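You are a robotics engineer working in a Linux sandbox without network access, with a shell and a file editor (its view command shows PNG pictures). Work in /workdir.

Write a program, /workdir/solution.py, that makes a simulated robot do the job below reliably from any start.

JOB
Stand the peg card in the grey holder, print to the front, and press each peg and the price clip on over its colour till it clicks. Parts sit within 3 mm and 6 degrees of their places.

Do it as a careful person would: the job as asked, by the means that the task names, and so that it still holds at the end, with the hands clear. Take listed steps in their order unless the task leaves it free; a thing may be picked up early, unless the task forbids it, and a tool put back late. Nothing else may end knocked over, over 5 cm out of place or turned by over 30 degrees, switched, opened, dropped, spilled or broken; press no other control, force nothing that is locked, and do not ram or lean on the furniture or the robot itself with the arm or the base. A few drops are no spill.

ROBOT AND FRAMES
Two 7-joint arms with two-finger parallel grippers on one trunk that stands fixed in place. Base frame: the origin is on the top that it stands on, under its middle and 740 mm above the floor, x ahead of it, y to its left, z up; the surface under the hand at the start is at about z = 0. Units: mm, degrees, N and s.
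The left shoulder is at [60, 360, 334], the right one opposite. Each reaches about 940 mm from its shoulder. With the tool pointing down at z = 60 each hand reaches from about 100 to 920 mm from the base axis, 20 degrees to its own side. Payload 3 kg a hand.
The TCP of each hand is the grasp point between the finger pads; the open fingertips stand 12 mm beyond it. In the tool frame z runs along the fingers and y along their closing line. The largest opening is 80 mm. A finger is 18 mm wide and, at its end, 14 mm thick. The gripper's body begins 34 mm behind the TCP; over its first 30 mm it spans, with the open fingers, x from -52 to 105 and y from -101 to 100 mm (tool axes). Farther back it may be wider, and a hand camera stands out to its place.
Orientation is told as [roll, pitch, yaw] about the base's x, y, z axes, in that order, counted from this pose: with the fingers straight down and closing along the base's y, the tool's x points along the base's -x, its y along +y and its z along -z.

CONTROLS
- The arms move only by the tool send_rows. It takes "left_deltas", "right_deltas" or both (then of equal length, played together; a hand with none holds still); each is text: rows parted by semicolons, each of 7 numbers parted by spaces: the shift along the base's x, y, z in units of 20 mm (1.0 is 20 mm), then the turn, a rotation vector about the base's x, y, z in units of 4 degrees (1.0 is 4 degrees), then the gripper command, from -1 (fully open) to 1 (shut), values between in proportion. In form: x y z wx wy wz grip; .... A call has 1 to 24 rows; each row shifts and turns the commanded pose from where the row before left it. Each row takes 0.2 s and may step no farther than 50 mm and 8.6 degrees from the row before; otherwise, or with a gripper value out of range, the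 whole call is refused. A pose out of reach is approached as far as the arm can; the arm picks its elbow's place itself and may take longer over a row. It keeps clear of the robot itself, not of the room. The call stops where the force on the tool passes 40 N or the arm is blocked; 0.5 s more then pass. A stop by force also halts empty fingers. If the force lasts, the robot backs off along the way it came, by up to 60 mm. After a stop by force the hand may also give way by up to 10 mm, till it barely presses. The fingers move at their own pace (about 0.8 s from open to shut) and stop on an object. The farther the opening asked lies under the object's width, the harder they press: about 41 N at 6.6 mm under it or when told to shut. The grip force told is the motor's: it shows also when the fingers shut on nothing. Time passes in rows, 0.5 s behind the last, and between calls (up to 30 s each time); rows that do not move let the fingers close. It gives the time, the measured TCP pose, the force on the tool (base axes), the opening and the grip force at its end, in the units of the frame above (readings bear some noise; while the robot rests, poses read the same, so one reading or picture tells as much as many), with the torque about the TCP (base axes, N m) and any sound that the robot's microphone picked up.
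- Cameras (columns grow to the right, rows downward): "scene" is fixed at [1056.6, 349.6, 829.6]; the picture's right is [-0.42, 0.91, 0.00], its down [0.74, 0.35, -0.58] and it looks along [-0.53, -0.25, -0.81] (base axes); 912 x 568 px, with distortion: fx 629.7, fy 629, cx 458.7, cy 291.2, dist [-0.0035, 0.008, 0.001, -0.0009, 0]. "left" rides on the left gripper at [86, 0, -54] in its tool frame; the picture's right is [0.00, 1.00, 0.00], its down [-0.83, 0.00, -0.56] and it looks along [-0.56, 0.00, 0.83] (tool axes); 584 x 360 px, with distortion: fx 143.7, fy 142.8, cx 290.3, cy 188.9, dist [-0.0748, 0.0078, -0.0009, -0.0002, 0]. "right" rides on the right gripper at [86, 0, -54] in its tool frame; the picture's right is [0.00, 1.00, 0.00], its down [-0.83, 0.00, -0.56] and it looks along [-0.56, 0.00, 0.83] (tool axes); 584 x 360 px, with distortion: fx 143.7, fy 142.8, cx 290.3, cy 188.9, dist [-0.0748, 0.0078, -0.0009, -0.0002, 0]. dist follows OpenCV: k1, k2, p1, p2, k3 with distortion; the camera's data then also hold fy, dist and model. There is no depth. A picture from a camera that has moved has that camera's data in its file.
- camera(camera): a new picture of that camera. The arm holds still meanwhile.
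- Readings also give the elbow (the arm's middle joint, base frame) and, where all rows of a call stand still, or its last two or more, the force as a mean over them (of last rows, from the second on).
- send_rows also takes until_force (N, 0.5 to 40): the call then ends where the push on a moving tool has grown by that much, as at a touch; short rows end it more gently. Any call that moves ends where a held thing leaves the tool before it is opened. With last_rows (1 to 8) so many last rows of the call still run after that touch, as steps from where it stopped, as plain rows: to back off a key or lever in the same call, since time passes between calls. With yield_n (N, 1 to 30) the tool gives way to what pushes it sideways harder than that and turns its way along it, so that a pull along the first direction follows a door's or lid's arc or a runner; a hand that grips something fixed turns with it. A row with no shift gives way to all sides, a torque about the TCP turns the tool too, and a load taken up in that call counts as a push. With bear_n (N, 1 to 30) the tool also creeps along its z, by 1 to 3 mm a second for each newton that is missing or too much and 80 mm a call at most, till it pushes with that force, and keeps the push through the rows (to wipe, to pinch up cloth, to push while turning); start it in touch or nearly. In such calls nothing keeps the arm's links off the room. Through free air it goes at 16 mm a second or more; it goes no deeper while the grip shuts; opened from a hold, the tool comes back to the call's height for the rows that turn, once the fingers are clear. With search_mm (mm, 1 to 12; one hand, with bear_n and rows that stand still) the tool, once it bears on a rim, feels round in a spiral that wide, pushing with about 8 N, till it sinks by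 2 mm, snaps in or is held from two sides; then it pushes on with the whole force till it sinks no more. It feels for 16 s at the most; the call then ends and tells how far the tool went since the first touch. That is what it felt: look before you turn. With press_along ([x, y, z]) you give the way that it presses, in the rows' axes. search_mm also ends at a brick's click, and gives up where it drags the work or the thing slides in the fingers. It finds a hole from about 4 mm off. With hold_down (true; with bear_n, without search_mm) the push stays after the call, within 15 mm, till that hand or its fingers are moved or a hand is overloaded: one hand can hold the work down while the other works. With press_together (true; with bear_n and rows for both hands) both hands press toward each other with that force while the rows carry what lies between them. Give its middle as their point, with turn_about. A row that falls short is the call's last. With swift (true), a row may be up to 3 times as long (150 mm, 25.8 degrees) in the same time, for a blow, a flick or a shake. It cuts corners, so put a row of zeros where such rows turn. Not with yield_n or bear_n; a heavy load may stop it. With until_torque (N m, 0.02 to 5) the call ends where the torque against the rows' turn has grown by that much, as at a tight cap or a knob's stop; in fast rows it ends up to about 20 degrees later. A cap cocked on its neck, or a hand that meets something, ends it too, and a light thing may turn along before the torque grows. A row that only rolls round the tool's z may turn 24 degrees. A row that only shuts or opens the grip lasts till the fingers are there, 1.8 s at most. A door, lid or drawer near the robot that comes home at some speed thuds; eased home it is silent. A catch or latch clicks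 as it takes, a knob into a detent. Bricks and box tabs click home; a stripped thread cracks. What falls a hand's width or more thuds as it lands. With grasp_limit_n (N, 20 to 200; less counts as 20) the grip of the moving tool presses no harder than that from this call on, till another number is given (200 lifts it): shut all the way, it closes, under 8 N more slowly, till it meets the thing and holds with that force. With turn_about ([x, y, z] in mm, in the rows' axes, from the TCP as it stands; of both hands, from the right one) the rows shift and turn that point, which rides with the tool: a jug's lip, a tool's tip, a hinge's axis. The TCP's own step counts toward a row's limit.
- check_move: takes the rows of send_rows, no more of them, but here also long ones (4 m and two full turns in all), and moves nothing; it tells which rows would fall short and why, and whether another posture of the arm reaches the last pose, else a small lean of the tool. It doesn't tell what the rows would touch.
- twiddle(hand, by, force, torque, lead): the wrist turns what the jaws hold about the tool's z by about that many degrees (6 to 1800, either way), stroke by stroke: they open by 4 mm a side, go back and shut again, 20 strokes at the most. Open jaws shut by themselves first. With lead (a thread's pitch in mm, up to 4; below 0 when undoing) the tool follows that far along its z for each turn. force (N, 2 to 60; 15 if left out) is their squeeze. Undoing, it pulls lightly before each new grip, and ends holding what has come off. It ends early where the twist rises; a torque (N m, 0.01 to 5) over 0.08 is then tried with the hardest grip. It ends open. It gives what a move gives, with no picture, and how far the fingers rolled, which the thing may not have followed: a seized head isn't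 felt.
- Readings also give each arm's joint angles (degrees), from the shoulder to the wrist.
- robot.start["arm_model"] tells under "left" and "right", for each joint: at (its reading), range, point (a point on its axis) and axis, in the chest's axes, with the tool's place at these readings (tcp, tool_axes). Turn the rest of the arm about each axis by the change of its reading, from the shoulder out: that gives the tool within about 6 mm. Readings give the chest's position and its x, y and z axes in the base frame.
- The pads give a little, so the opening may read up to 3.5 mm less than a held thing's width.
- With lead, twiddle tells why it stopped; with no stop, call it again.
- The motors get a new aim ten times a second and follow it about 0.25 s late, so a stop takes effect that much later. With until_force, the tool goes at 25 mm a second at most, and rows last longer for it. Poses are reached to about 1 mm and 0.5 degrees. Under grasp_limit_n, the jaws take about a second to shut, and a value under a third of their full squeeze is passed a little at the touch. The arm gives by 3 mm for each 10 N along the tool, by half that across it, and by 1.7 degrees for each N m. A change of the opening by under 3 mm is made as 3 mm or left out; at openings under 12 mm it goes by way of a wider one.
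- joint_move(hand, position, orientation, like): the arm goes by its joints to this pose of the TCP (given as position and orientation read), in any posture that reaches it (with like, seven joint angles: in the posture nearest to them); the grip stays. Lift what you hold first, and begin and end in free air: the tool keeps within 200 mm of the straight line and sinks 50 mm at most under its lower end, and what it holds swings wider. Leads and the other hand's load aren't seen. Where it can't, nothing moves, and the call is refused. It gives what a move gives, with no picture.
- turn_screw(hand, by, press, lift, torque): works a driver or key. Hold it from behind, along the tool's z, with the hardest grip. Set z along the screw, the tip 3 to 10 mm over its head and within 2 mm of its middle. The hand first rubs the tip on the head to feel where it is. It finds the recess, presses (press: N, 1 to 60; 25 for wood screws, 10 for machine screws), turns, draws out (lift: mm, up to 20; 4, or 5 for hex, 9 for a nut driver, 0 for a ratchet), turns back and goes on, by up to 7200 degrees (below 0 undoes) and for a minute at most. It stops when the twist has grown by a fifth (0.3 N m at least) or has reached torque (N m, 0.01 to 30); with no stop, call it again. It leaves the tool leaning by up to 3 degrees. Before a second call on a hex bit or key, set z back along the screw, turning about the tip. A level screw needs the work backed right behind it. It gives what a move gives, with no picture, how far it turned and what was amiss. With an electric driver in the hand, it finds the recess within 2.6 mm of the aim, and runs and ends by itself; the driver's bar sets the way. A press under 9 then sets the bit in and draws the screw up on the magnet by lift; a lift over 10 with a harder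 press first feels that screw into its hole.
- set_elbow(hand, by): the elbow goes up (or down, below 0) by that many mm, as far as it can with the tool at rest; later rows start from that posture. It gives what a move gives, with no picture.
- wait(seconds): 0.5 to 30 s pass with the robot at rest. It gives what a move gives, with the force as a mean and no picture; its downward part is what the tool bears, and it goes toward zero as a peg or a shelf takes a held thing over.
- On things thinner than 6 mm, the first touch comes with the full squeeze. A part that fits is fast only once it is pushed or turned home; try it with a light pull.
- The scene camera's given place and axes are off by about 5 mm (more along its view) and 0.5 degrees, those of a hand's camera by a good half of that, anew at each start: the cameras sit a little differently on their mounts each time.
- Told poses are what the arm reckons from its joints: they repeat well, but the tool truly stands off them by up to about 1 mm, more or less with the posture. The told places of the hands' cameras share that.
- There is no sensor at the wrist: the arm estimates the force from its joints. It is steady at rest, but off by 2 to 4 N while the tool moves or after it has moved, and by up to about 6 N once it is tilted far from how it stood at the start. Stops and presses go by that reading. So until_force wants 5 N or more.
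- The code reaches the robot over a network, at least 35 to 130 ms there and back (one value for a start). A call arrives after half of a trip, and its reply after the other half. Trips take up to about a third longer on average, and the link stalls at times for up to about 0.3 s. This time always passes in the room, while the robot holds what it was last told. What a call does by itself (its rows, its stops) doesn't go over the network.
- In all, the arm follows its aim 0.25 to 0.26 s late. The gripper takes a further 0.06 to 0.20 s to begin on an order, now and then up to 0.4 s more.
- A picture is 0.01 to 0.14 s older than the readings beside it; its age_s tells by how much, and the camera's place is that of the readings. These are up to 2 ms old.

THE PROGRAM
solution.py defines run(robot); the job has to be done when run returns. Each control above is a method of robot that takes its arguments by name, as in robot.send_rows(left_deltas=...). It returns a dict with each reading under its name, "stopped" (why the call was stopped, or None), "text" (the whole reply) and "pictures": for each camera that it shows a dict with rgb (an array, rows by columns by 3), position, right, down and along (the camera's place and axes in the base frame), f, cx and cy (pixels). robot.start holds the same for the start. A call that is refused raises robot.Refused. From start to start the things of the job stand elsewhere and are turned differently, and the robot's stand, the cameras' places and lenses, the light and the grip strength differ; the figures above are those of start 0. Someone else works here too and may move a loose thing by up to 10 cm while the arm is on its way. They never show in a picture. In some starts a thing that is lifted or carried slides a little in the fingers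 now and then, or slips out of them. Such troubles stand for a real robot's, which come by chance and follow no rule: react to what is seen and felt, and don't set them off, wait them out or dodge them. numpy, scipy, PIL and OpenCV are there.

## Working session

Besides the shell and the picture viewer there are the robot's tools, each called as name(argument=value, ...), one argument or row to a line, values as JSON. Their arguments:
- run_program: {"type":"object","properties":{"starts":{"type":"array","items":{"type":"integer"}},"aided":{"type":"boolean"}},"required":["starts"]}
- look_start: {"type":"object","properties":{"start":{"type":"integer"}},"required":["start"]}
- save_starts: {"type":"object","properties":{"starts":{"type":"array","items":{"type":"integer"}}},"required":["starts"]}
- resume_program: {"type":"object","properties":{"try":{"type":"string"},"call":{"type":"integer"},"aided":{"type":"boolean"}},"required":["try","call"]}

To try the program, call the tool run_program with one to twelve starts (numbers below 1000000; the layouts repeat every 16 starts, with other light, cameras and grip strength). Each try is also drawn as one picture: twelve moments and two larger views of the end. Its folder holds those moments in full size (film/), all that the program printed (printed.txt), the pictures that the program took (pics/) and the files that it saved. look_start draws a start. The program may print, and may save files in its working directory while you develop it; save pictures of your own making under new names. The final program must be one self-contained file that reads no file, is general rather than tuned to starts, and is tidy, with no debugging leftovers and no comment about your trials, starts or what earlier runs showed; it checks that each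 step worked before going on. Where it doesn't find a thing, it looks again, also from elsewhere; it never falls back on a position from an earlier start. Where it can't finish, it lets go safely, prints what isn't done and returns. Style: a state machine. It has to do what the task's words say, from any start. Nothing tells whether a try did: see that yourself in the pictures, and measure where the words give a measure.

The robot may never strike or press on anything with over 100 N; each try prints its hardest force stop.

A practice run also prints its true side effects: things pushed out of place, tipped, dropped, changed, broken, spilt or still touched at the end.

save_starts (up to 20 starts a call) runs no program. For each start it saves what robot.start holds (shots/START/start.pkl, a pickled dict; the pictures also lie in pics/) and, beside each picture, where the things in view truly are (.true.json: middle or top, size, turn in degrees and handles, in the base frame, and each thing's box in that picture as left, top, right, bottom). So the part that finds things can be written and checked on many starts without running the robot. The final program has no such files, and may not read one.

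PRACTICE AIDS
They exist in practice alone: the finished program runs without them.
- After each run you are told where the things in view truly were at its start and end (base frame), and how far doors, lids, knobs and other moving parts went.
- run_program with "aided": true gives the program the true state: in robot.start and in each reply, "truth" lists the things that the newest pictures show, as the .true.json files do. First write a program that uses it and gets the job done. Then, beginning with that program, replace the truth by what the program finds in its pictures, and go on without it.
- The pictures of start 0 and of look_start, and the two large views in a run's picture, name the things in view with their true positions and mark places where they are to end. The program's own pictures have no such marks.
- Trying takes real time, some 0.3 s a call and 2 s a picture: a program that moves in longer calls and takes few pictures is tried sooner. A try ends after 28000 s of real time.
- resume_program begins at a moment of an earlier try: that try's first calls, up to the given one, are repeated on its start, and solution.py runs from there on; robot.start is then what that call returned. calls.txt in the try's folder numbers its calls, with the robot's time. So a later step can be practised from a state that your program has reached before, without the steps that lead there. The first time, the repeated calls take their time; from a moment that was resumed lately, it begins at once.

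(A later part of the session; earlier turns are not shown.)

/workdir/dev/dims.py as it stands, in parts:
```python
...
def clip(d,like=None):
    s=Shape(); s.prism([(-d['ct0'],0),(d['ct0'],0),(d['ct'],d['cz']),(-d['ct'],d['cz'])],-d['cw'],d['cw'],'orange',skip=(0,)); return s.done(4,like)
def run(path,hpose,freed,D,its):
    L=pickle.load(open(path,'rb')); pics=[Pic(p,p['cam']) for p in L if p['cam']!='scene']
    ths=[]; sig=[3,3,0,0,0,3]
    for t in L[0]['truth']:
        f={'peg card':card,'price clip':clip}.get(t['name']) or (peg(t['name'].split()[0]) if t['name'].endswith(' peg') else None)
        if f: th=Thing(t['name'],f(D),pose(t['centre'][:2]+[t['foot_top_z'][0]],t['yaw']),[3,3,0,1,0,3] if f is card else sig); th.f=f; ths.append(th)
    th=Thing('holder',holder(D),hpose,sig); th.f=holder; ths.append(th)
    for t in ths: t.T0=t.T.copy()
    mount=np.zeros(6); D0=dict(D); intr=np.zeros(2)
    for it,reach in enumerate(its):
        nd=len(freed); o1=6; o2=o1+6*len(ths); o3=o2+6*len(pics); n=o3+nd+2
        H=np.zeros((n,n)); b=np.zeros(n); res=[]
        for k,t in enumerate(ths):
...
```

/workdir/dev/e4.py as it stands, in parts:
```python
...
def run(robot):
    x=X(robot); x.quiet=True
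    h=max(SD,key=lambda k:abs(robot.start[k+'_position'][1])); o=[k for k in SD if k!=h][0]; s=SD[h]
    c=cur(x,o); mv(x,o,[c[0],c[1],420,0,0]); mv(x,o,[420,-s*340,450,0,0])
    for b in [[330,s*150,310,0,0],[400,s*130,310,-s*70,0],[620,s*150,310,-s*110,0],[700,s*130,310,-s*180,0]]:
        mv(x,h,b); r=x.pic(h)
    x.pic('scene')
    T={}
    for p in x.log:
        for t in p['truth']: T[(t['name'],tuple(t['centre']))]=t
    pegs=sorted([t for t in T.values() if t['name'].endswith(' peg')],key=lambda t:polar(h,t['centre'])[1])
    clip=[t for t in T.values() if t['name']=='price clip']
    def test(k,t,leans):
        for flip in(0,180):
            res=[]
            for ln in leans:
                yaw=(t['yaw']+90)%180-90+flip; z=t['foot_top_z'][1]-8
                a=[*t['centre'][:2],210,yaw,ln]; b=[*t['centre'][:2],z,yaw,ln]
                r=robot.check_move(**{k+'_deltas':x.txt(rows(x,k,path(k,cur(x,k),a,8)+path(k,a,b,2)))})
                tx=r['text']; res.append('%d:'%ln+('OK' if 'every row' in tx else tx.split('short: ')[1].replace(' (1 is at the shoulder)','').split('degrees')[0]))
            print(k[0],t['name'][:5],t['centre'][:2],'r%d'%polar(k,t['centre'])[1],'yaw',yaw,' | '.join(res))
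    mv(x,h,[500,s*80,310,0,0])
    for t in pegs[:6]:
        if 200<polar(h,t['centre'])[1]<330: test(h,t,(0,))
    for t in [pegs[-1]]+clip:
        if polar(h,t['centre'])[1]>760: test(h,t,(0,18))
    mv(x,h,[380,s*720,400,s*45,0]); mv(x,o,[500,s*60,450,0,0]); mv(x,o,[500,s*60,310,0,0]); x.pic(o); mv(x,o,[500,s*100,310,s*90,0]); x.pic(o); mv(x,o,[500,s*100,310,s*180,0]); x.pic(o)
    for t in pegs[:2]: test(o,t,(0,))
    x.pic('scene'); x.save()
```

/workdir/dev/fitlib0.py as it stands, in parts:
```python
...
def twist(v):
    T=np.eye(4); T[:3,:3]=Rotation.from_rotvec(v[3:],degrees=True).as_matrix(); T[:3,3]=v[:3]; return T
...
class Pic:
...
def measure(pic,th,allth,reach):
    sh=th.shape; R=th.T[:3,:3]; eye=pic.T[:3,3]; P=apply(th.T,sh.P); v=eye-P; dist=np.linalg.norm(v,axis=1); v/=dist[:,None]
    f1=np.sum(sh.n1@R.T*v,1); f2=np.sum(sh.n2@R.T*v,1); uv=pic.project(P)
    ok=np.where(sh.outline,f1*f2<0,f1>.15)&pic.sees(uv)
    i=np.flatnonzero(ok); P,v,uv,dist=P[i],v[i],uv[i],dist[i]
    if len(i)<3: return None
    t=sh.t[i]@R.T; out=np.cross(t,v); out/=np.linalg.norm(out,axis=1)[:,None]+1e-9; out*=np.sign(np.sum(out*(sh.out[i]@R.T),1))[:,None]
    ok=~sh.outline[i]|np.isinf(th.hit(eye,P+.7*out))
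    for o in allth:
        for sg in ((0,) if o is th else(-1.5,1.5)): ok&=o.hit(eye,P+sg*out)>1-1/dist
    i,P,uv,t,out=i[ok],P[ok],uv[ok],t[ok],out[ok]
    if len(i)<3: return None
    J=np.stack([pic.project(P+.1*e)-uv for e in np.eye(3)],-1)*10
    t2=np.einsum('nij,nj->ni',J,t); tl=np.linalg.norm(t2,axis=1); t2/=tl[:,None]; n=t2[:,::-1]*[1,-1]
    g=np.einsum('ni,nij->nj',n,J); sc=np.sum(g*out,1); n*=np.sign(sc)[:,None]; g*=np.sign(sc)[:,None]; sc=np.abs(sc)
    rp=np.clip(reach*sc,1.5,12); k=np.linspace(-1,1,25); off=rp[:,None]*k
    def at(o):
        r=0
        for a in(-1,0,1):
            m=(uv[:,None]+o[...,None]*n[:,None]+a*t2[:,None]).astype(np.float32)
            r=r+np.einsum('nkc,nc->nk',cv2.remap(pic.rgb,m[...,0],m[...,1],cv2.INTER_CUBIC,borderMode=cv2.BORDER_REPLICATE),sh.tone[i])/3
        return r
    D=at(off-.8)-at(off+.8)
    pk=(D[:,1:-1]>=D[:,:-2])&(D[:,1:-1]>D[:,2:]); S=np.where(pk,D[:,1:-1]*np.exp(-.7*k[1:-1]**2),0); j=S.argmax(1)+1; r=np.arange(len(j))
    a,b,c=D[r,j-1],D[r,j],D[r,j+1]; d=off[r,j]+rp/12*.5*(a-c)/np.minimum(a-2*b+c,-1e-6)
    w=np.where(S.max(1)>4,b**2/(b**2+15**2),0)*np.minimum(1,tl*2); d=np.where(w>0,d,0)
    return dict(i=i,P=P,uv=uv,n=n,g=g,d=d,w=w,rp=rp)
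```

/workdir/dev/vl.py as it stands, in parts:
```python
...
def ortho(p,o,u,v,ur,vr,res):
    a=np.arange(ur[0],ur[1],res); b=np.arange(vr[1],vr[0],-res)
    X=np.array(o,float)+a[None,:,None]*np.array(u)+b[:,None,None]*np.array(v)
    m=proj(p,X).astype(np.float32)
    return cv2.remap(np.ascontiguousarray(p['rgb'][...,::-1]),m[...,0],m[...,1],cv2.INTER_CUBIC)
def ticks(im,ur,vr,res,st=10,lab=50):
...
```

View /workdir/dev/c1.png

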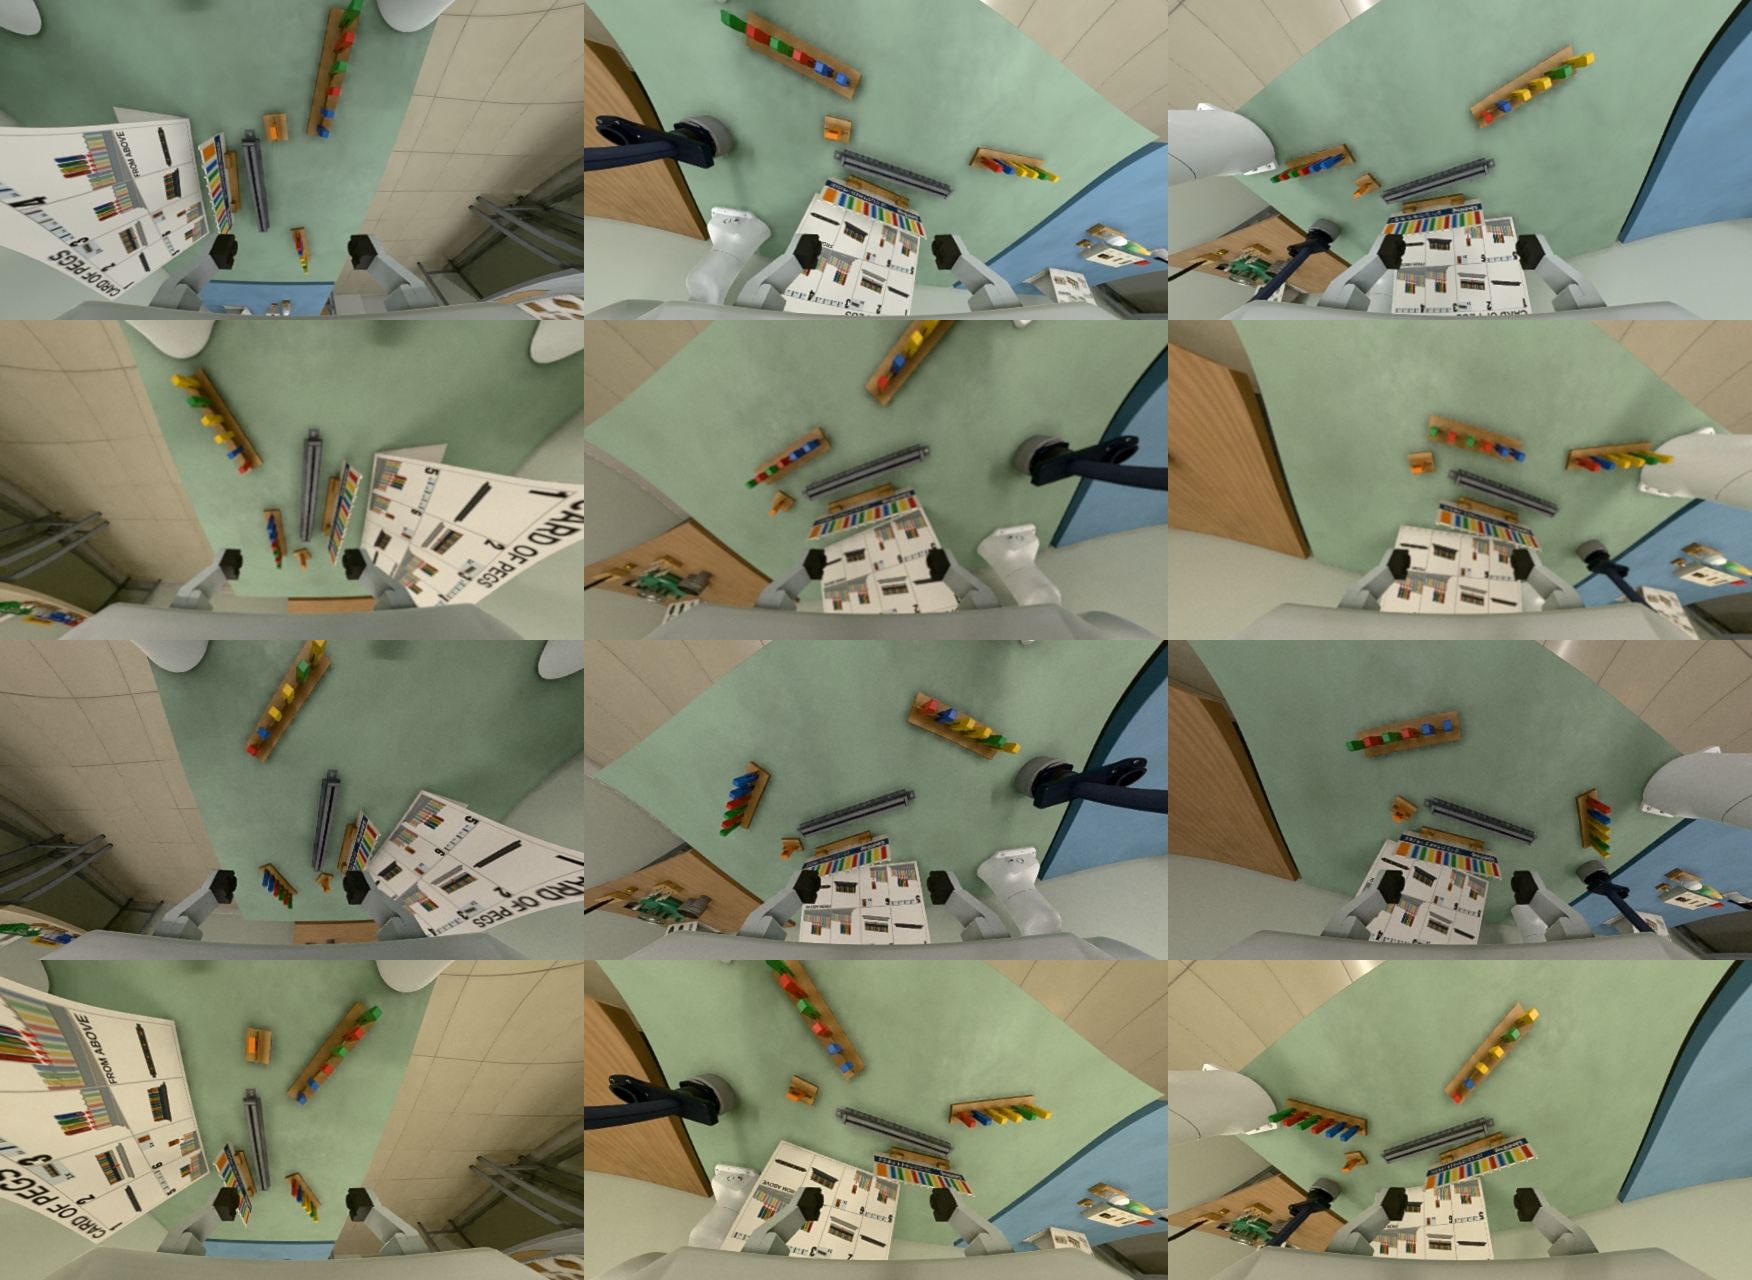

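```bash
cd /workdir/dev; cat > t.py <<'E'
from vl import *
from fitlib0 import *
L=pickle.load(open('../runs/004_start3/log.pkl','rb'))
print([(i,p['cam']) for i,p in enumerate(L)])
ims=[L[i]['rgb'][:320,:,::-1] for i in (0,4,7,14,15,17)]
top=np.vstack([np.hstack(ims[:3]),np.hstack(ims[3:])])
p=pickle.load(open('../runs/002_start3/log.pkl','rb'))[5]
P=Pic(p,'right'); p['cx']-=.62; p['cy']-=.47; P.T=P.told@twist(np.array([0.14,-3.31,1.89,0.26,-0.33,0.19]))
q=dict(p); q['position']=P.T[:3,3]; q['right'],q['down'],q['along']=P.T[:3,:3].T
a=np.radians(-9); ex=np.array([np.cos(a),np.sin(a),0]); ey=np.array([-ex[1],ex[0],0])
o=np.array(p['read']['right_position'])-6*ex-[0,0,54.8]
im=ticks(ortho(q,o,[0,0,1],ey,(-5,75),(-12,12),.08),(-5,75),(-12,12),.08,1,5)
im=cv2.copyMakeBorder(im,0,0,0,top.shape[1]-im.shape[1],0)
cv2.imwrite('c1.png',np.vstack([top,im]))
E
python3 t.py
```

```text
[(0, 'right'), (1, 'right'), (2, 'right'), (3, 'right'), (4, 'right'), (5, 'scene'), (6, 'right'), (7, 'right'), (8, 'right'), (9, 'right'), (10, 'right'), (11, 'right'), (12, 'right'), (13, 'right'), (14, 'right'), (15, 'right'), (16, 'right'), (17, 'right')]
```

View /workdir/dev/c1.png

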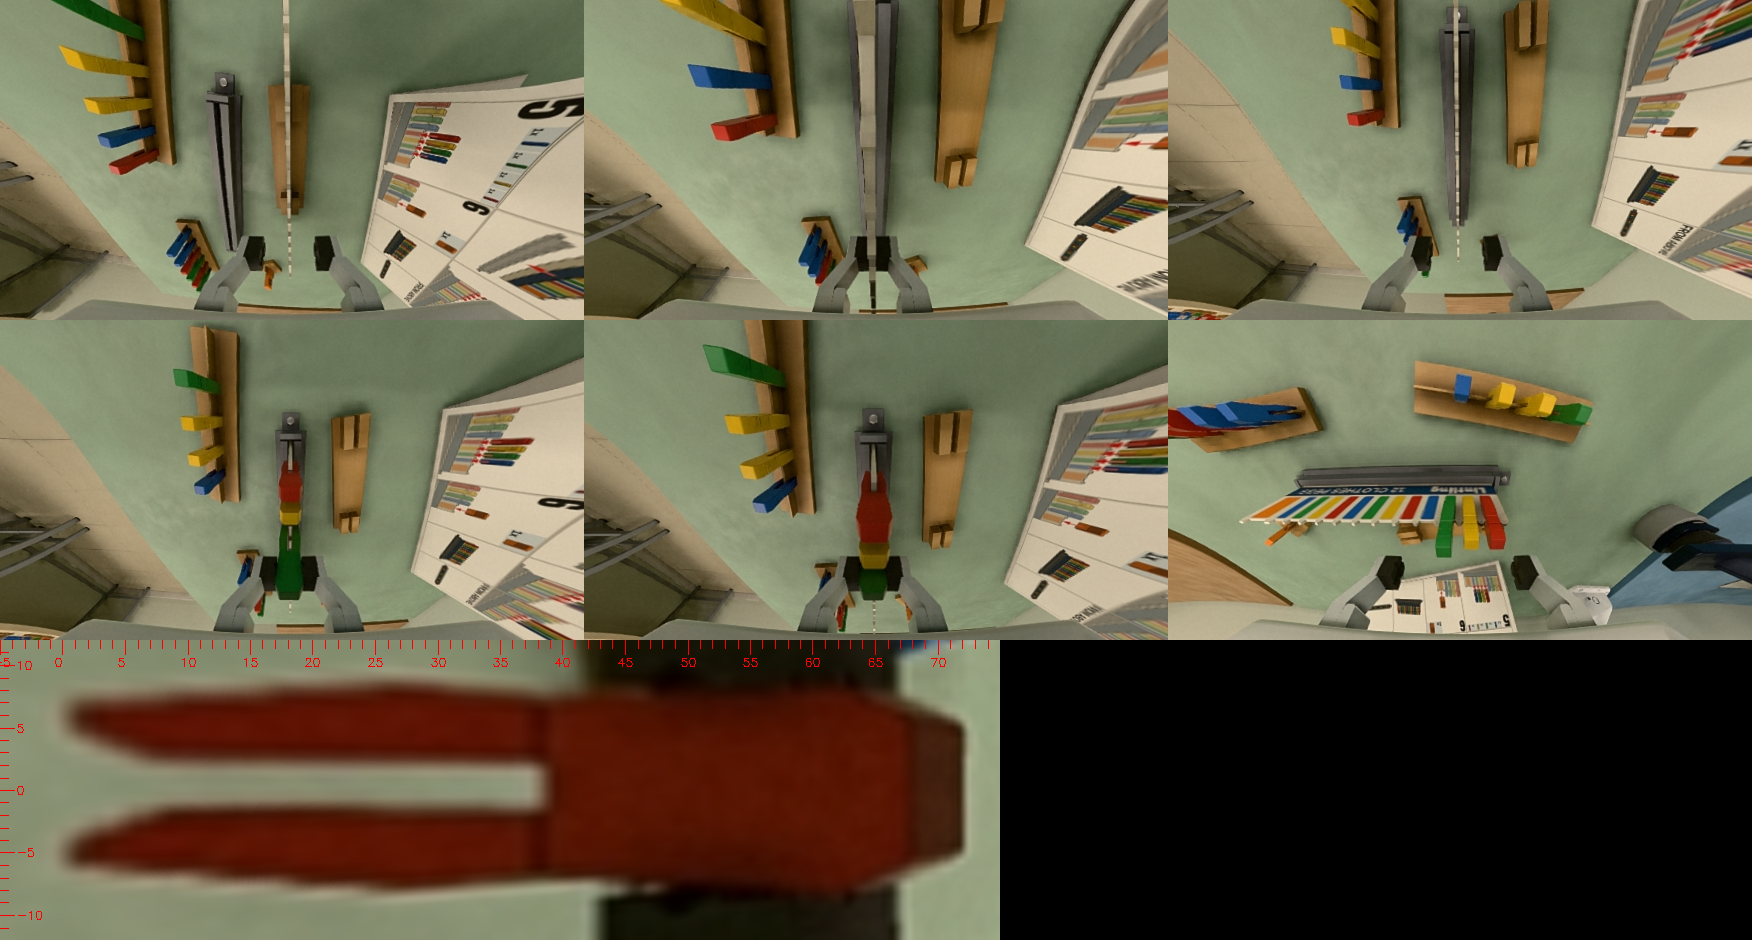

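```bash
cd /workdir/src; cat > 10_base.py <<'E'
"""Stand the peg card in its holder, then press the pegs and the price clip on.

Units are mm, degrees and N. Poses are 4 x 4 matrices in the base frame. A hand's
frame lies at its TCP and equals the base's axes when the fingers point straight down
and close along y: its z runs back along the fingers, and the camera sits on its -x side.
A thing's frame lies at the middle of its foot, with x along the card or rail.
"""
import itertools
from dataclasses import dataclass
from functools import cached_property

import cv2
import numpy as np
from scipy.spatial.transform import Rotation


# ---------------------------------------------------------------- poses

def pose(place=(0, 0, 0), yaw=0.0, pitch=0.0, roll=0.0):
    T = np.eye(4)
    T[:3, :3] = Rotation.from_euler('xyz', [roll, pitch, yaw], degrees=True).as_matrix()
    T[:3, 3] = place
    return T


def shift(x=0.0, y=0.0, z=0.0):
    T = np.eye(4)
    T[:3, 3] = x, y, z
    return T


def from_twist(twist):
    T = shift(*twist[:3])
    T[:3, :3] = Rotation.from_rotvec(twist[3:], degrees=True).as_matrix()
    return T


def to_twist(T):
    return np.r_[T[:3, 3], Rotation.from_matrix(T[:3, :3]).as_rotvec(degrees=True)]


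def inverse(T):
    return np.linalg.inv(T)


def apply(T, points):
    return np.asarray(points) @ T[:3, :3].T + T[:3, 3]


def yaw_of(T):
    return np.degrees(np.arctan2(T[1, 0], T[0, 0]))


def wrap(angle, period=360):
    return (angle + period / 2) % period - period / 2


def distance(A, B):
    return np.linalg.norm(A[:3, 3] - B[:3, 3])


def unit(vectors):
    return vectors / (np.linalg.norm(vectors, axis=-1, keepdims=True) + 1e-9)


def ramp(value, zero, one):
    return np.clip((value - zero) / (one - zero), 0, 1)


def box_points(box, step):
    """Points on the faces of a box that is given as three (low, high) pairs."""
    axes = [np.linspace(lo, hi, int(np.ceil(abs(hi - lo) / step)) + 1) for lo, hi in box]
    grid = np.stack(np.meshgrid(*axes), -1).reshape(-1, 3)
    return grid[np.isclose(grid[:, :, None], np.array(box)).any((1, 2))]


E
cat > 20_shapes.py <<'E'
# ---------------------------------------------------------------- shapes of the things

PEG_COLOURS = ('red', 'yellow', 'green', 'blue')
CLIP_COLOUR = 'orange'
BAR_PLACES = [-133.9 + 21 * i for i in range(12)] + [128.0]
CARD_EDGE = 105.0       # height of the card's top edge between its teeth
HOLDER_FLOOR = 8.0
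REST_FLOOR = 10.0
RAIL_FLOOR = 12.0

# Weights of red, green and blue whose sum drops when an edge is crossed outward.
TONES = {
    'red': (1, -1, 0), 'yellow': (.5, .5, -1), 'green': (-.8, 1, -.6), 'blue': (-1, 0, 1),
    'orange': (1, 0, -1), 'wood': (1, -1, 0), 'grey': (.5, -1, .5), 'light': (.3, .4, .3),
    'navy': (-.6, -.4, 0), 'red bar': (0, -.6, -.4), 'yellow bar': (0, 0, -1),
    'green bar': (-.5, 0, -.5), 'blue bar': (-.7, -.3, 0), 'orange bar': (0, -.2, -.8),
}


class Shape:
    """Convex solids, and points along the edges by which a camera can place them."""

    def __init__(self, step):
        self.step = step
        self.lines, self.planes, self.boxes = [], [], []

    def edge(self, a, b, faces, outward, tone, outline=False):
        """An outline shows where just one of its two faces does; a mark where the first does."""
        self.lines.append((a, b, faces[0], faces[-1], outward, TONES[tone], [outline] * 3))

    def prism(self, span, profile, tone=None):
        """A convex (y, z) profile drawn out along x."""
        corners = np.c_[np.zeros(len(profile)), profile]
        following = np.roll(corners, -1, 0)
        normals = unit(np.cross(following - corners, (1, 0, 0)))
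        normals *= np.sign(normals[0] @ (corners[0] - corners.mean(0)))
        ends = [(np.array([x, 0., 0.]), np.array([side, 0., 0.]))
                for x, side in zip(sorted(span), (-1, 1))]
        planes = [np.r_[n, -n @ p] for p, n in [*zip(corners, normals), *ends]]
        self.planes.append(planes + planes[:1] * (8 - len(planes)))
        self.boxes.append((sorted(span), *zip(corners.min(0)[1:], corners.max(0)[1:])))
        if tone is None:
            return
        for a, b, face, before in zip(corners, following, normals, np.roll(normals, 1, 0)):
            self.edge(a + ends[0][0], a + ends[1][0], (before, face), before + face, tone, True)
            for x, end in ends:
                self.edge(a + x, b + x, (end, face), end + face, tone, True)

    def box(self, x, y, z, tone=None):
        self.prism(x, [(y[0], z[0]), (y[1], z[0]), (y[1], z[1]), (y[0], z[1])], tone)

    def finish(self):
        lines = np.array(self.lines, float)
        lengths = np.linalg.norm(lines[:, 1] - lines[:, 0], axis=1)
        counts = np.round(lengths / self.step - .2).astype(int)
        parts = np.concatenate([(np.arange(n) + .75) / (n + .5) for n in counts])
        a, b, self.face, self.other_face, self.outward, self.tone, outline = \
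            np.repeat(lines, counts, 0).transpose(1, 0, 2)
        self.points = a + parts[:, None] * (b - a)
        self.tangent = unit(b - a)
        self.outline = outline[:, 0] > 0
        self.planes = np.array(self.planes)
        self.cloud = np.vstack([box_points(box, max(self.step, 6)) for box in self.boxes])
        self.bounds = np.c_[self.cloud.min(0), self.cloud.max(0)]
        return self


def card_shape(bar_colours):
    shape, y, front = Shape(7), -1.5, [(0, -1, 0)]
    for x, colour in zip(BAR_PLACES, bar_colours):
        half, tone = 12.6 if colour == CLIP_COLOUR else 6.5, colour + ' bar'
        for side, z in ((-1, 55), (1, 103.2)):
            shape.edge((x + side * half, y, 57), (x + side * half, y, 101), front, (side, 0, 0), tone)
            shape.edge((x - half + 2, y, z), (x + half - 2, y, z), front, (0, 0, side), tone)
    for side, z in ((-1, 23.8), (1, 51.3)):
        shape.edge((-148, y, z), (148, y, z), front, (0, 0, side), 'navy')
    shape.box((-150, 150), (-1.5, 1.5), (0, CARD_EDGE), 'light')
    shape.box((-150, 150), (-1.5, 1.5), (CARD_EDGE, 110))
    return shape.finish()


def holder_shape():
    shape, top = Shape(5), 29.5
    shape.box((-161.4, 161.4), (-21.6, 21.6), (0, HOLDER_FLOOR), 'grey')
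    for s in (-1, 1):
        shape.box((s * 161.4, s * 183.7), (-11.7, 11.7), (0, 3.2), 'grey')
        shape.box((-151, 151), (s * 4.1, s * 13.7), (HOLDER_FLOOR, top), 'grey')
        shape.box((s * 153.4, s * 159.9), (-13.7, 13.7), (HOLDER_FLOOR, top), 'grey')
        for y, seen_from, way in ((4.1, (0, 0, 1), -1), (13.7, (0, s * .93, .37), 1)):
            shape.edge((-150, s * y, top), (150, s * y, top), [seen_from], (0, s * way, 0), 'light')
        for x, seen_from, way in ((153.4, (-s * .7, 0, .7), -1), (159.9, (s, 0, 0), 1)):
            shape.edge((s * x, -13, top), (s * x, 13, top), [seen_from], (s * way, 0, 0), 'light')
    return shape.finish()


def part_shape(colour):
    """A peg or, in its colour, the price clip: a head on two legs."""
    shape = Shape(3)
    if colour == CLIP_COLOUR:
        span, head = (-11.75, 11.75), [(5.2, 25), (5.1, 51.6)]
        leg = [(4.2, 0), (5.3, 0), (5.2, 25), (2, 25), (2, 6)]
    else:
        span, head = (-5.75, 5.75), [(7, 38.5), (8.15, 61.5), (6, 67.5)]
        leg = [(4.8, 0.4), (6.4, 0.4), (8.1, 27), (7, 38.5), (2, 38.5), (2, 8)]
    shape.prism(span, head + [(-y, z) for y, z in reversed(head)], colour)
    for side in (-1, 1):
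        shape.prism(span, [(side * y, z) for y, z in leg], colour)
    return shape.finish()


def rail_shape(length):
    shape = Shape(6)
    shape.box((-length / 2, length / 2), (-26, 26), (0, RAIL_FLOOR), 'wood')
    shape.box((-length / 2 + 4, length / 2 - 4), (-1.2, 1.2), (RAIL_FLOOR, 30))
    return shape.finish()


def rest_shape():
    shape = Shape(6)
    shape.box((-100, 100), (-26, 26), (0, REST_FLOOR), 'wood')
    for x, y in itertools.product((-1, 1), repeat=2):
        shape.box((x * 56, x * 94), (y * 2, y * 16), (REST_FLOOR, 28))
    return shape.finish()


def leaflet_shape():
    shape = Shape(10)
    shape.box((-210, 210), (0, 2), (0, 297), 'light')
    return shape.finish()


def hand_boxes(opening):
    """Boxes round the fingers, the body, the camera with its clamp, and the wrist."""
    inner = opening / 2
    fingers = [((-half, half), sorted((side * inner, side * (inner + thick))), z)
               for side in (-1, 1)
               for half, thick, z in ((9, 14, (-12, 9)), (10, 21, (9, 20)), (11, 28, (20, 34)))]
    return np.array(fingers + [((-32, 32), (-102, 102), (34, 100)), ((30, 53), (-25, 25), (34, 100)),
                               ((-107, -30), (-25, 25), (34, 115)), ((-55, 55), (-55, 55), (100, 250))])


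class Thing:
    def __init__(self, name, shape, T, colour=None):
        self.name, self.shape, self.T, self.colour = name, shape, T, colour

    def first_hit(self, eye, points):
        """The share of the way from the eye to each point at which the thing is met."""
        back, planes = inverse(self.T), self.shape.planes
        eye, points = apply(back, eye), apply(back, points)
        rate = planes[..., :3] @ (points - eye).T
        rate[np.abs(rate) < 1e-9] = 1e-9
        share = -(planes[..., :3] @ eye + planes[..., 3])[..., None] / rate
        enter = np.where(rate < 0, share, 0).max(1)
        leave = np.where(rate > 0, share, np.inf).min(1)
        return np.where(enter < leave, enter, np.inf).min(0)


E
cat > 30_pictures.py <<'E'
# ---------------------------------------------------------------- pictures

TABLE_COLOUR = np.array([122., 148., 120.])     # each picture is balanced to make the top this
MOUNT_ERROR = np.array([3, 3, 4, .3, .3, .3])
POSE_ERROR = np.array([.3, .3, .3, .05, .05, .05])
ON_TABLE = (20, 20, 0, 0, 0, 10)                # play of a thing that stands on a known level


def told_pose(data):
    u, _, vt = np.linalg.svd(np.array([data['right'], data['down'], data['along']]).T)
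    T = shift(*data['position'])
    T[:3, :3] = u @ vt
    return T


class Picture:
    """A picture with its lens. mount is the camera's error, shared by all its pictures."""

    def __init__(self, data, mount, hand=None, opening=0.0):
        self.data, self.mount, self.hand = data, mount, hand
        self.told = told_pose(data)
        self.slack = np.zeros(6)
        self.free = np.ones(data['rgb'].shape[:2], np.float32)
        if hand is not None:
            for box in hand_boxes(opening)[:7]:
                outline = self.project(apply(hand, box_points(box + [-1, 1], 12)))
                cv2.fillConvexPoly(self.free, cv2.convexHull(outline.round().astype(np.int32)), 0)
        self.free = cv2.erode(self.free, np.ones((5, 5)), borderValue=0)
        self.rgb = data['rgb'].astype(np.float32)
        self.balance()

    def balance(self):
        pixels = self.project(box_points(((150, 900), (-390, 390), (0, 0)), 15))
        colours = self.read(self.rgb, pixels)[self.shows(pixels)]
        green = 1 - colours[:, ::2].mean(1) / (colours[:, 1] + 1)
        top = colours[(green > .09) & (green < .4)]
        if len(top) > 30:
            self.rgb *= (TABLE_COLOUR / np.median(top, 0)).astype(np.float32)

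    @property
    def T(self):
        return self.told @ from_twist(self.mount + self.slack)

    def project(self, points):
        data, local = self.data, apply(inverse(self.T), points)
        depth = np.maximum(local[..., 2], .2 * np.hypot(local[..., 0], local[..., 1]) + 1e-6)
        x, y = local[..., 0] / depth, local[..., 1] / depth
        k1, k2, p1, p2, k3 = data.get('dist', np.zeros(5))
        r2 = x * x + y * y
        gain = 1 + r2 * (k1 + r2 * (k2 + r2 * k3))
        u = data['f'] * (x * gain + 2 * p1 * x * y + p2 * (r2 + 2 * x * x))
        v = data.get('fy', data['f']) * (y * gain + p1 * (r2 + 2 * y * y) + 2 * p2 * x * y)
        return np.stack([u + data['cx'] - .5, v + data['cy'] - .5], -1)

    @staticmethod
    def read(image, pixels, method=cv2.INTER_LINEAR):
        grid = pixels.astype(np.float32).reshape(-1, pixels.shape[-2], 2)
        return cv2.remap(image, grid, None, method).reshape(pixels.shape[:-1] + image.shape[2:])

    def shows(self, pixels):
        return self.read(self.free, pixels) > .9

    @cached_property
    def colours(self):
        """For each colour's name, how much (0 to 1) each pixel is of that colour."""
        h, s, v = cv2.split(cv2.cvtColor(self.rgb / 255, cv2.COLOR_RGB2HSV))
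        green = 1 - self.rgb[..., ::2].mean(2) / (self.rgb[..., 1] + 1)

        def hue(middle, half, soft):
            return ramp(np.abs(wrap(h - middle)), half + soft, half - soft)

        vivid = ramp(s * v, .45, .56)
        return {
            'red': hue(2, 15, 3) * ramp(s, .35, .5),
            'yellow': hue(54, 13, 2) * ramp(s, .45, .6),
            'green': hue(125, 35, 10) * ramp(s, .33, .47),
            'blue': hue(215, 20, 6) * ramp(s, .3, .45),
            'orange': hue(27, 9, 2) * np.maximum(vivid, ramp(s, .86, .94) * ramp(v, .35, .45)),
            'wood': hue(33, 11, 4) * ramp(s, .28, .42) * (1 - vivid),
            'grey': ramp(green, .13, .07) * ramp(s, .35, .22) * ramp(v, .58, .48),
            'white': ramp(green, .13, .08) * ramp(s, .32, .22) * ramp(v, .45, .6),
            'table': hue(118, 35, 10) * ramp(green, .09, .13) * ramp(s, .47, .33),
        }

    def edges(self, thing, others, reach):
        """Where the thing's edges truly lie, up to reach mm from where its pose puts them.

        Gives the edge points, how their pixels change across the edge as they move,
        the offsets found in pixels, the pixels searched, and a weight for each.
        """
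        shape, R, eye = thing.shape, thing.T[:3, :3], self.T[:3, 3]
        points = apply(thing.T, shape.points)
        view = unit(eye - points)
        facing, other = np.sum(shape.face @ R.T * view, 1), np.sum(shape.other_face @ R.T * view, 1)
        keep = np.where(shape.outline, facing * other < 0, facing > .15)
        keep = np.flatnonzero(keep & self.shows(self.project(points)))
        points, tangent = points[keep], shape.tangent[keep] @ R.T
        out = unit(np.cross(tangent, view[keep]))
        out *= np.sign(np.sum(out * (shape.outward[keep] @ R.T), 1))[:, None]
        nearly = 1 - 1 / np.linalg.norm(eye - points, axis=1)
        seen = thing.first_hit(eye, points) > nearly
        seen &= ~shape.outline[keep] | np.isinf(thing.first_hit(eye, points + .7 * out))
        for cover, side in itertools.product(others, (-1.5, 1.5)):
            if cover is not thing:
                seen &= cover.first_hit(eye, points + side * out) > nearly
        if seen.sum() < 3:
            return None
        points, tangent, out, tone = points[seen], tangent[seen], out[seen], shape.tone[keep][seen]

        pixels, *moved = self.project(points + np.r_[np.zeros((1, 3)), np.eye(3) / 10][:, None])
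        rates = np.stack(moved - pixels, -1) * 10
        along = np.einsum('nij,nj->ni', rates, tangent)
        density, along = np.linalg.norm(along, axis=1) * shape.step, unit(along)
        across = along[:, ::-1] * [1, -1]
        scale = np.einsum('ni,nij,nj->n', across, rates, out)
        across *= np.sign(scale)[:, None]
        searched = np.clip(reach * np.abs(scale), 1.5, 12)
        steps = np.linspace(-1, 1, 25)
        offsets = searched[:, None] * steps
        drop = 0
        for side, aside in itertools.product((-1, 1), (-1, 0, 1)):
            at = (pixels + aside * along)[:, None] + (offsets + .8 * side)[..., None] * across[:, None]
            drop = drop - side / 3 * np.einsum('nkc,nc->nk', self.read(self.rgb, at, cv2.INTER_CUBIC), tone)
        drop *= self.shows(pixels[:, None] + offsets[..., None] * across[:, None])
        peak = (drop[:, 1:-1] >= drop[:, :-2]) & (drop[:, 1:-1] > drop[:, 2:])
        score = np.where(peak, drop[:, 1:-1] * np.exp(-.7 * steps[1:-1] ** 2), 0)
        rows, best = np.arange(len(score)), score.argmax(1) + 1
        before, top, after = (drop[rows, best + k] for k in (-1, 0, 1))
        between = (before - after) / np.minimum(before - 2 * top + after, -1e-6) / 2
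        found = score.max(1) > 4
        offset = np.where(found, offsets[rows, best] + between * searched / 12, searched)
        weight = found * top ** 2 / (top ** 2 + 15 ** 2) * np.minimum(1, density / 2.5)
        return points, np.einsum('ni,nij->nj', across, rates), offset, searched, weight


def twist_rates(T, points, gradient):
    local = gradient @ T[:3, :3]
    return np.hstack([local, np.radians(np.cross(apply(inverse(T), points), local))])


def fit(pictures, play, others=(), reaches=(6, 4, 2.5, 1.5, 1.5), calibrate=False):
    """Move things until their edges lie on those in the pictures.

    play tells for each thing how far it may shift along and turn about its own axes.
    With calibrate, the mount of the camera that took the pictures is corrected too.
    Gives for each thing the share of its visible edge points that found their edge.
    """
    things = list(play)
    others = {*others, *things}
    first = [thing.T for thing in things]
    spread = [*play.values(), MOUNT_ERROR * calibrate] + [POSE_ERROR * (len(pictures) > 1)] * len(pictures)
    stiffness = np.maximum(np.concatenate(spread), 1e-4) ** -2.
    for reach in reaches:
        state = np.concatenate([to_twist(inverse(T) @ thing.T) for T, thing in zip(first, things)]
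                               + [pictures[0].mount * calibrate] + [p.slack for p in pictures])
        normal, right = np.diag(stiffness), -stiffness * state
        hits = {thing: [] for thing in things}
        for (i, thing), (k, picture) in itertools.product(enumerate(things), enumerate(pictures)):
            found = picture.edges(thing, others, reach)
            if found is None:
                continue
            points, gradient, offset, searched, weight = found
            hits[thing].extend((np.abs(offset) < 1) & (weight > 0))
            camera = -twist_rates(picture.T, points, gradient)
            rates = np.hstack([twist_rates(thing.T, points, gradient), camera, camera])
            columns = (6 * np.array([[i], [len(things)], [len(things) + 1 + k]]) + np.arange(6)).ravel()
            weight = 4 * weight / (1 + (offset / (.3 * searched)) ** 2)
            normal[np.ix_(columns, columns)] += rates.T @ (rates * weight[:, None])
            right[columns] += rates.T @ (weight * offset)
        steps = np.linalg.solve(normal, right).reshape(-1, 6)
        for thing, step in zip(things, steps):
            thing.T = thing.T @ from_twist(step)
        pictures[0].mount += steps[len(things)] * calibrate
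        for picture, step in zip(pictures, steps[len(things) + 1:]):
            picture.slack += step
    return {thing: np.sum(found) / max(len(found), 8) for thing, found in hits.items()}


E
cat > 40_survey.py <<'E'
# ---------------------------------------------------------------- finding the things

def probes(colour, xs, ys, z, weight):
    return [(colour, x, y, z, weight / (len(xs) * len(ys))) for x in xs for y in ys]


def spread(half, count):
    return np.linspace(-half, half, count)


def plinth_probes(colour, half_length, half_width, z, count):
    """A low block of one colour with bare table round it."""
    xs = spread(half_length - 6, count)
    return (probes(colour, xs, spread(half_width - 6, 2), z, .7)
            + probes('table', xs, spread(half_width + 14, 2), 0, .3)
            + probes(colour, xs, spread(half_width + 14, 2), z, -.4)
            + probes(colour, spread(half_length + 8, 2), spread(half_width - 6, 2), z, -.2))


LEAFLET_SLOPE = 27.0
HOLDER_PROBES = plinth_probes('grey', 162, 20, 10, 12)
CARD_PROBES = (probes('blue', spread(142, 12), [0], REST_FLOOR + 37, .35)
               + probes('white', spread(130, 2), [0], REST_FLOOR + 14, .15)
               + probes(CLIP_COLOUR, BAR_PLACES[-1] + spread(6, 3), [0], REST_FLOOR + 68, .15)
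               + probes(CLIP_COLOUR, BAR_PLACES[-1] + spread(6, 3), [0], REST_FLOOR + 94, .15)
               + [probe for colour in PEG_COLOURS for z in (68, 94)
                  for probe in probes(colour, BAR_PLACES[:-1], [0], REST_FLOOR + z, .2)])
LEAFLET_PROBES = (probes('table', spread(190, 6), [-18], 0, .25)
                  + [probe for z in (14, 80, 160) for y in [z * np.tan(np.radians(LEAFLET_SLOPE))]
                     for probe in probes('white', spread(198, 7), [y], z, .25)
                     + probes('white', spread(225, 2), [y], z, -.1)])


class Plan:
    """Maps of the table on which several pictures vote for a colour at a height."""

    CELL = 3.0
    CORNER = np.array([30., -510.])
    SIZE = (340, 350)

    def __init__(self, pictures):
        self.pictures, self.pixels, self.layers = pictures, {}, {}
        self.cells = self.CORNER + self.CELL * np.indices(self.SIZE)[::-1].transpose(1, 2, 0)

    def layer(self, colour, z):
        if z not in self.pixels:
            points = np.dstack([self.cells, np.full(self.SIZE, z)])
            self.pixels[z] = [picture.project(points) for picture in self.pictures]
        if (colour, z) not in self.layers:
            votes = voters = 0
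            for picture, pixels in zip(self.pictures, self.pixels[z]):
                shown = picture.shows(pixels)
                votes = votes + shown * picture.read(picture.colours[colour], pixels)
                voters = voters + shown
            self.layers[colour, z] = (votes / np.maximum(voters, 2)).astype(np.float32)
        return self.layers[colour, z]

    def near(self, thing, margin):
        """The cells within a margin of the ground that a thing covers."""
        outline = (apply(thing.T, thing.shape.cloud)[:, :2] - self.CORNER) / self.CELL
        outside = np.ones(self.SIZE, np.uint8)
        cv2.fillConvexPoly(outside, cv2.convexHull(outline.round().astype(np.int32)), 0)
        return cv2.distanceTransform(outside, cv2.DIST_L2, 5) * self.CELL <= margin

    def search(self, pattern, yaws, least, count=1, apart=0.0, barred=None):
        """The best poses on the table for a pattern of probes, each with its score."""
        pad = int(max(np.hypot(x, y) for _, x, y, _, _ in pattern) / self.CELL) + 2
        padded = {(colour, z): np.pad(self.layer(colour, z), pad) for colour, _, _, z, _ in pattern}
        best, best_yaw = np.full(self.SIZE, -1, np.float32), np.zeros(self.SIZE)
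        for yaw in yaws:
            score, turn = np.zeros(self.SIZE, np.float32), pose(yaw=yaw)[:2, :2]
            for colour, x, y, z, weight in pattern:
                i, j = pad + np.round(turn @ (x, y) / self.CELL).astype(int)
                score += np.float32(weight) * padded[colour, z][j:j + self.SIZE[0], i:i + self.SIZE[1]]
            best_yaw[score > best] = yaw
            best = np.maximum(best, score)
        if barred is not None:
            best[barred] = -1
        found = []
        while len(found) < count and best.max() > least:
            cell = np.unravel_index(best.argmax(), self.SIZE)
            found.append((pose((*self.cells[cell], 0), best_yaw[cell]), float(best[cell])))
            best[np.linalg.norm(self.cells - self.cells[cell], axis=2) <= apart] = -1
        return found


E
cd ../dev; cat > lib.py <<'E'
import glob,pickle,sys,time
exec(compile(''.join(open(f).read() for f in sorted(glob.glob('/workdir/src/[1-8]*.py'))),'/workdir/dev/all.py','exec'))
open('/workdir/dev/all.py','w').write(''.join(open(f).read() for f in sorted(glob.glob('/workdir/src/[1-8]*.py'))))
np.set_printoptions(suppress=True,precision=2,linewidth=200)
def load(path,cam=None):
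    L=pickle.load(open(path,'rb')); M={}; out=[]
    for p in L:
        c=p['cam']; m=M.setdefault(c,np.zeros(6))
        if c=='scene': P=Picture(p,m)
        else:
            r=p['read']; P=Picture(p,m,pose(r[c+'_position'],*r[c+'_orientation'][::-1]),r[c+'_gripper_width'])
        P.cam=c; out.append(P)
    return out
def truths(pics):
    T={}
    for p in pics:
        for t in p.data['truth']: T[(t['name'],tuple(t['centre']))]=t
    return list(T.values())
E
cat > t.py <<'E'
from lib import *
for f in sorted(glob.glob('../runs/006*'))+['../runs/005_start4']:
    allp=load(f+'/log.pkl'); pics=allp[:4]; tr=truths(allp); t0=time.time(); P=Plan(pics)
    def rep(n,res):
        s=''
        for T,sc in res:
            c=[t for t in tr if t['name']==n]
            if c:
                t=min(c,key=lambda t:np.hypot(*(T[:2,3]-t['centre'][:2]))); d=np.hypot(*(T[:2,3]-t['centre'][:2])); s+=' %.2f(%d,%d)'%(sc,d,wrap(yaw_of(T)-t['yaw'],180) if 'peg' !=n[-3:] else 0)
            else: s+=' %.2f%s'%(sc,np.r_[T[:2,3],yaw_of(T)].round().astype(int).tolist())
        return n[:6]+s+' |'
    o=rep('holder',P.search(HOLDER_PROBES,range(-90,90,2),.1,2,150))
    cr=P.search(CARD_PROBES,range(0,360,2),.1,2,100); o+=rep('peg card',cr)
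    o+=rep('leaflet',[(T@shift(y=96),s) for T,s in P.search(LEAFLET_PROBES,range(0,360,3),.1,2,200)])
    card=Thing('c',card_shape(PEG_COLOURS*3+('orange',)),cr[0][0]); bar=P.near(card,20)
    o+=rep('rail',P.search(plinth_probes('wood',110,26,12,8),range(-90,90,3),.1,3,120,bar))
    o+=rep('price clip',P.search(plinth_probes('wood',30,26,12,3),range(-90,90,5),.1,2,60,bar))+'\n    '
    o+=rep('price clip',P.search([p for z in(30,45,59) for p in probes('orange',spread(8,3),[0],z,1/3)]+probes('orange',spread(8,3),spread(12,2),62,-.3),range(-90,90,10),.1,2,30,bar))
    for c in PEG_COLOURS:
        o+=rep(c+' peg',P.search([p for z in(52,64,75) for p in probes(c,spread(3,3),spread(3,3),z,1/3)],[0],.1,4,20,bar))
    print(f[-7:],'%.1fs'%(time.time()-t0),o)
E
python3 t.py
```

```text
_start0 2.9s holder 0.73[504, 51, 0] 0.50[351, 42, 4] |peg ca 0.65(2,-1) 0.36(104,-1) |leafle 0.69(122,86) 0.68(3,2) |rail 0.76[222, 228, -9] 0.73[777, 198, 12] 0.50[660, 171, 15] |price  0.80(0,4) 0.77(395,4) |
    price  0.65(0,24) 0.42(170,-36) |red pe 0.86(2,0) 0.72(2,0) 0.71(5,0) 0.40(659,0) |yellow 0.99(4,0) 0.81(5,0) 0.79(5,0) 0.62(22,0) |green  0.86(6,0) 0.73(2,0) 0.65(2,0) 0.45(27,0) |blue p 0.97(1,0) 0.95(1,0) 0.68(4,0) 0.40(266,0) |
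_start1 2.9s holder 0.61[501, -48, 0] 0.45[657, -42, 4] |peg ca 0.85(2,1) 0.44(177,87) |leafle 0.66(18,1) 0.65(118,-86) |rail 0.68[201, -180, 6] 0.61[711, -189, -24] 0.48[321, -165, 9] |price  0.74(589,1) 0.64(9,-9) |
    price  0.78(4,26) 0.32(209,-34) |red pe 0.84(2,0) 0.76(1,0) 0.72(1,0) 0.38(22,0) |yellow 1.00(4,0) 0.90(17,0) 0.84(2,0) 0.83(8,0) |green  0.83(0,0) 0.82(2,0) 0.77(1,0) 0.67(229,0) |blue p 1.00(2,0) 1.00(2,0) 0.76(2,0) 0.49(19,0) |
start14 3.0s holder 0.59[498, 51, 0] 0.44[657, 51, 2] |peg ca 0.54(4,0) 0.29(250,14) |leafle 0.74(11,1) 0.64(111,79) |rail 0.58[699, 201, 27] 0.55[261, 222, -39] 0.45[213, 84, -3] |price  0.67(413,34) 0.64(6,-1) |
    price  0.56(5,39) 0.24(261,39) |red pe 0.71(2,0) 0.66(2,0) 0.57(3,0) 0.39(581,0) |yellow 0.97(3,0) 0.93(1,0) 0.88(4,0) 0.68(20,0) |green  0.83(2,0) 0.78(1,0) 0.77(296,0) 0.75(2,0) |blue p 0.97(2,0) 0.93(0,0) 0.88(3,0) 0.48(23,0) |
_start2 2.8s holder 0.71[453, -99, 0] 0.51[297, -96, -2] |peg ca 0.29(3,0) 0.26(199,5) |leafle 0.78(9,-4) 0.73(136,74) |rail 0.63[597, -198, 3] 0.59[261, -294, 30] 0.44[366, -234, 30] |price  0.73(411,-11) 0.67(7,-11) |
    price  0.53(7,4) 0.21(159,-56) |red pe 0.79(8,0) 0.70(4,0) 0.56(7,0) 0.34(24,0) |yellow 0.96(8,0) 0.84(7,0) 0.84(3,0) 0.58(13,0) |green  0.74(359,0) 0.70(5,0) 0.67(6,0) 0.63(381,0) |blue p 0.90(5,0) 0.86(4,0) 0.68(5,0) 0.34(356,0) |
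_start7 2.8s holder 0.65[492, -48, 0] 0.45[645, -36, 6] |peg ca 0.76(2,-1) 0.41(144,-69) |leafle 0.73(128,85) 0.68(723,10) |rail 0.75[669, -198, 6] 0.65[225, -168, 21] 0.47[810, -99, -3] |price  0.78(460,22) 0.76(2,2) |
    price  0.66(2,27) 0.48(169,-3) |red pe 0.94(1,0) 0.81(2,0) 0.64(0,0) 0.45(20,0) |yellow 1.00(1,0) 1.00(7,0) 0.99(6,0) 0.75(28,0) |green  0.93(2,0) 0.75(3,0) 0.71(2,0) 0.53(19,0) |blue p 1.00(1,0) 1.00(0,0) 0.84(3,0) 0.61(259,0) |
_start8 2.8s holder 0.78[501, -102, 0] 0.52[666, -105, -2] |peg ca 0.56(2,1) 0.28(99,-45) |leafle 0.68(15,8) 0.61(135,-88) |rail 0.74[657, -192, -6] 0.59[261, -258, -30] 0.47[777, -204, -6] |price  0.75(552,-2) 0.74(220,8) |
    price  0.69(1,48) 0.41(76,88) |red pe 0.92(2,0) 0.81(2,0) 0.61(3,0) 0.32(222,0) |yellow 1.00(6,0) 1.00(6,0) 0.99(8,0) 0.92(20,0) |green  0.99(1,0) 0.74(3,0) 0.62(2,0) 0.58(22,0) |blue p 0.99(2,0) 0.99(3,0) 0.97(0,0) 0.46(23,0) |
_start4 2.8s holder 0.81[501, -51, 0] 0.52[342, -45, -4] |peg ca 0.85(2,0) 0.40(144,-70) |leafle 0.71(108,84) 0.70(15,0) |rail 0.70[750, -195, 30] 0.64[195, -168, -36] 0.46[294, -240, -33] |price  0.77(518,-16) 0.74(223,54) |
    price  0.71(3,49) 0.54(107,89) |red pe 0.95(4,0) 0.94(2,0) 0.93(2,0) 0.53(643,0) |yellow 1.00(3,0) 1.00(4,0) 1.00(7,0) 0.92(15,0) |green  0.97(0,0) 0.97(3,0) 0.86(2,0) 0.46(24,0) |blue p 1.00(2,0) 1.00(1,0) 1.00(3,0) 0.52(19,0) |
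```

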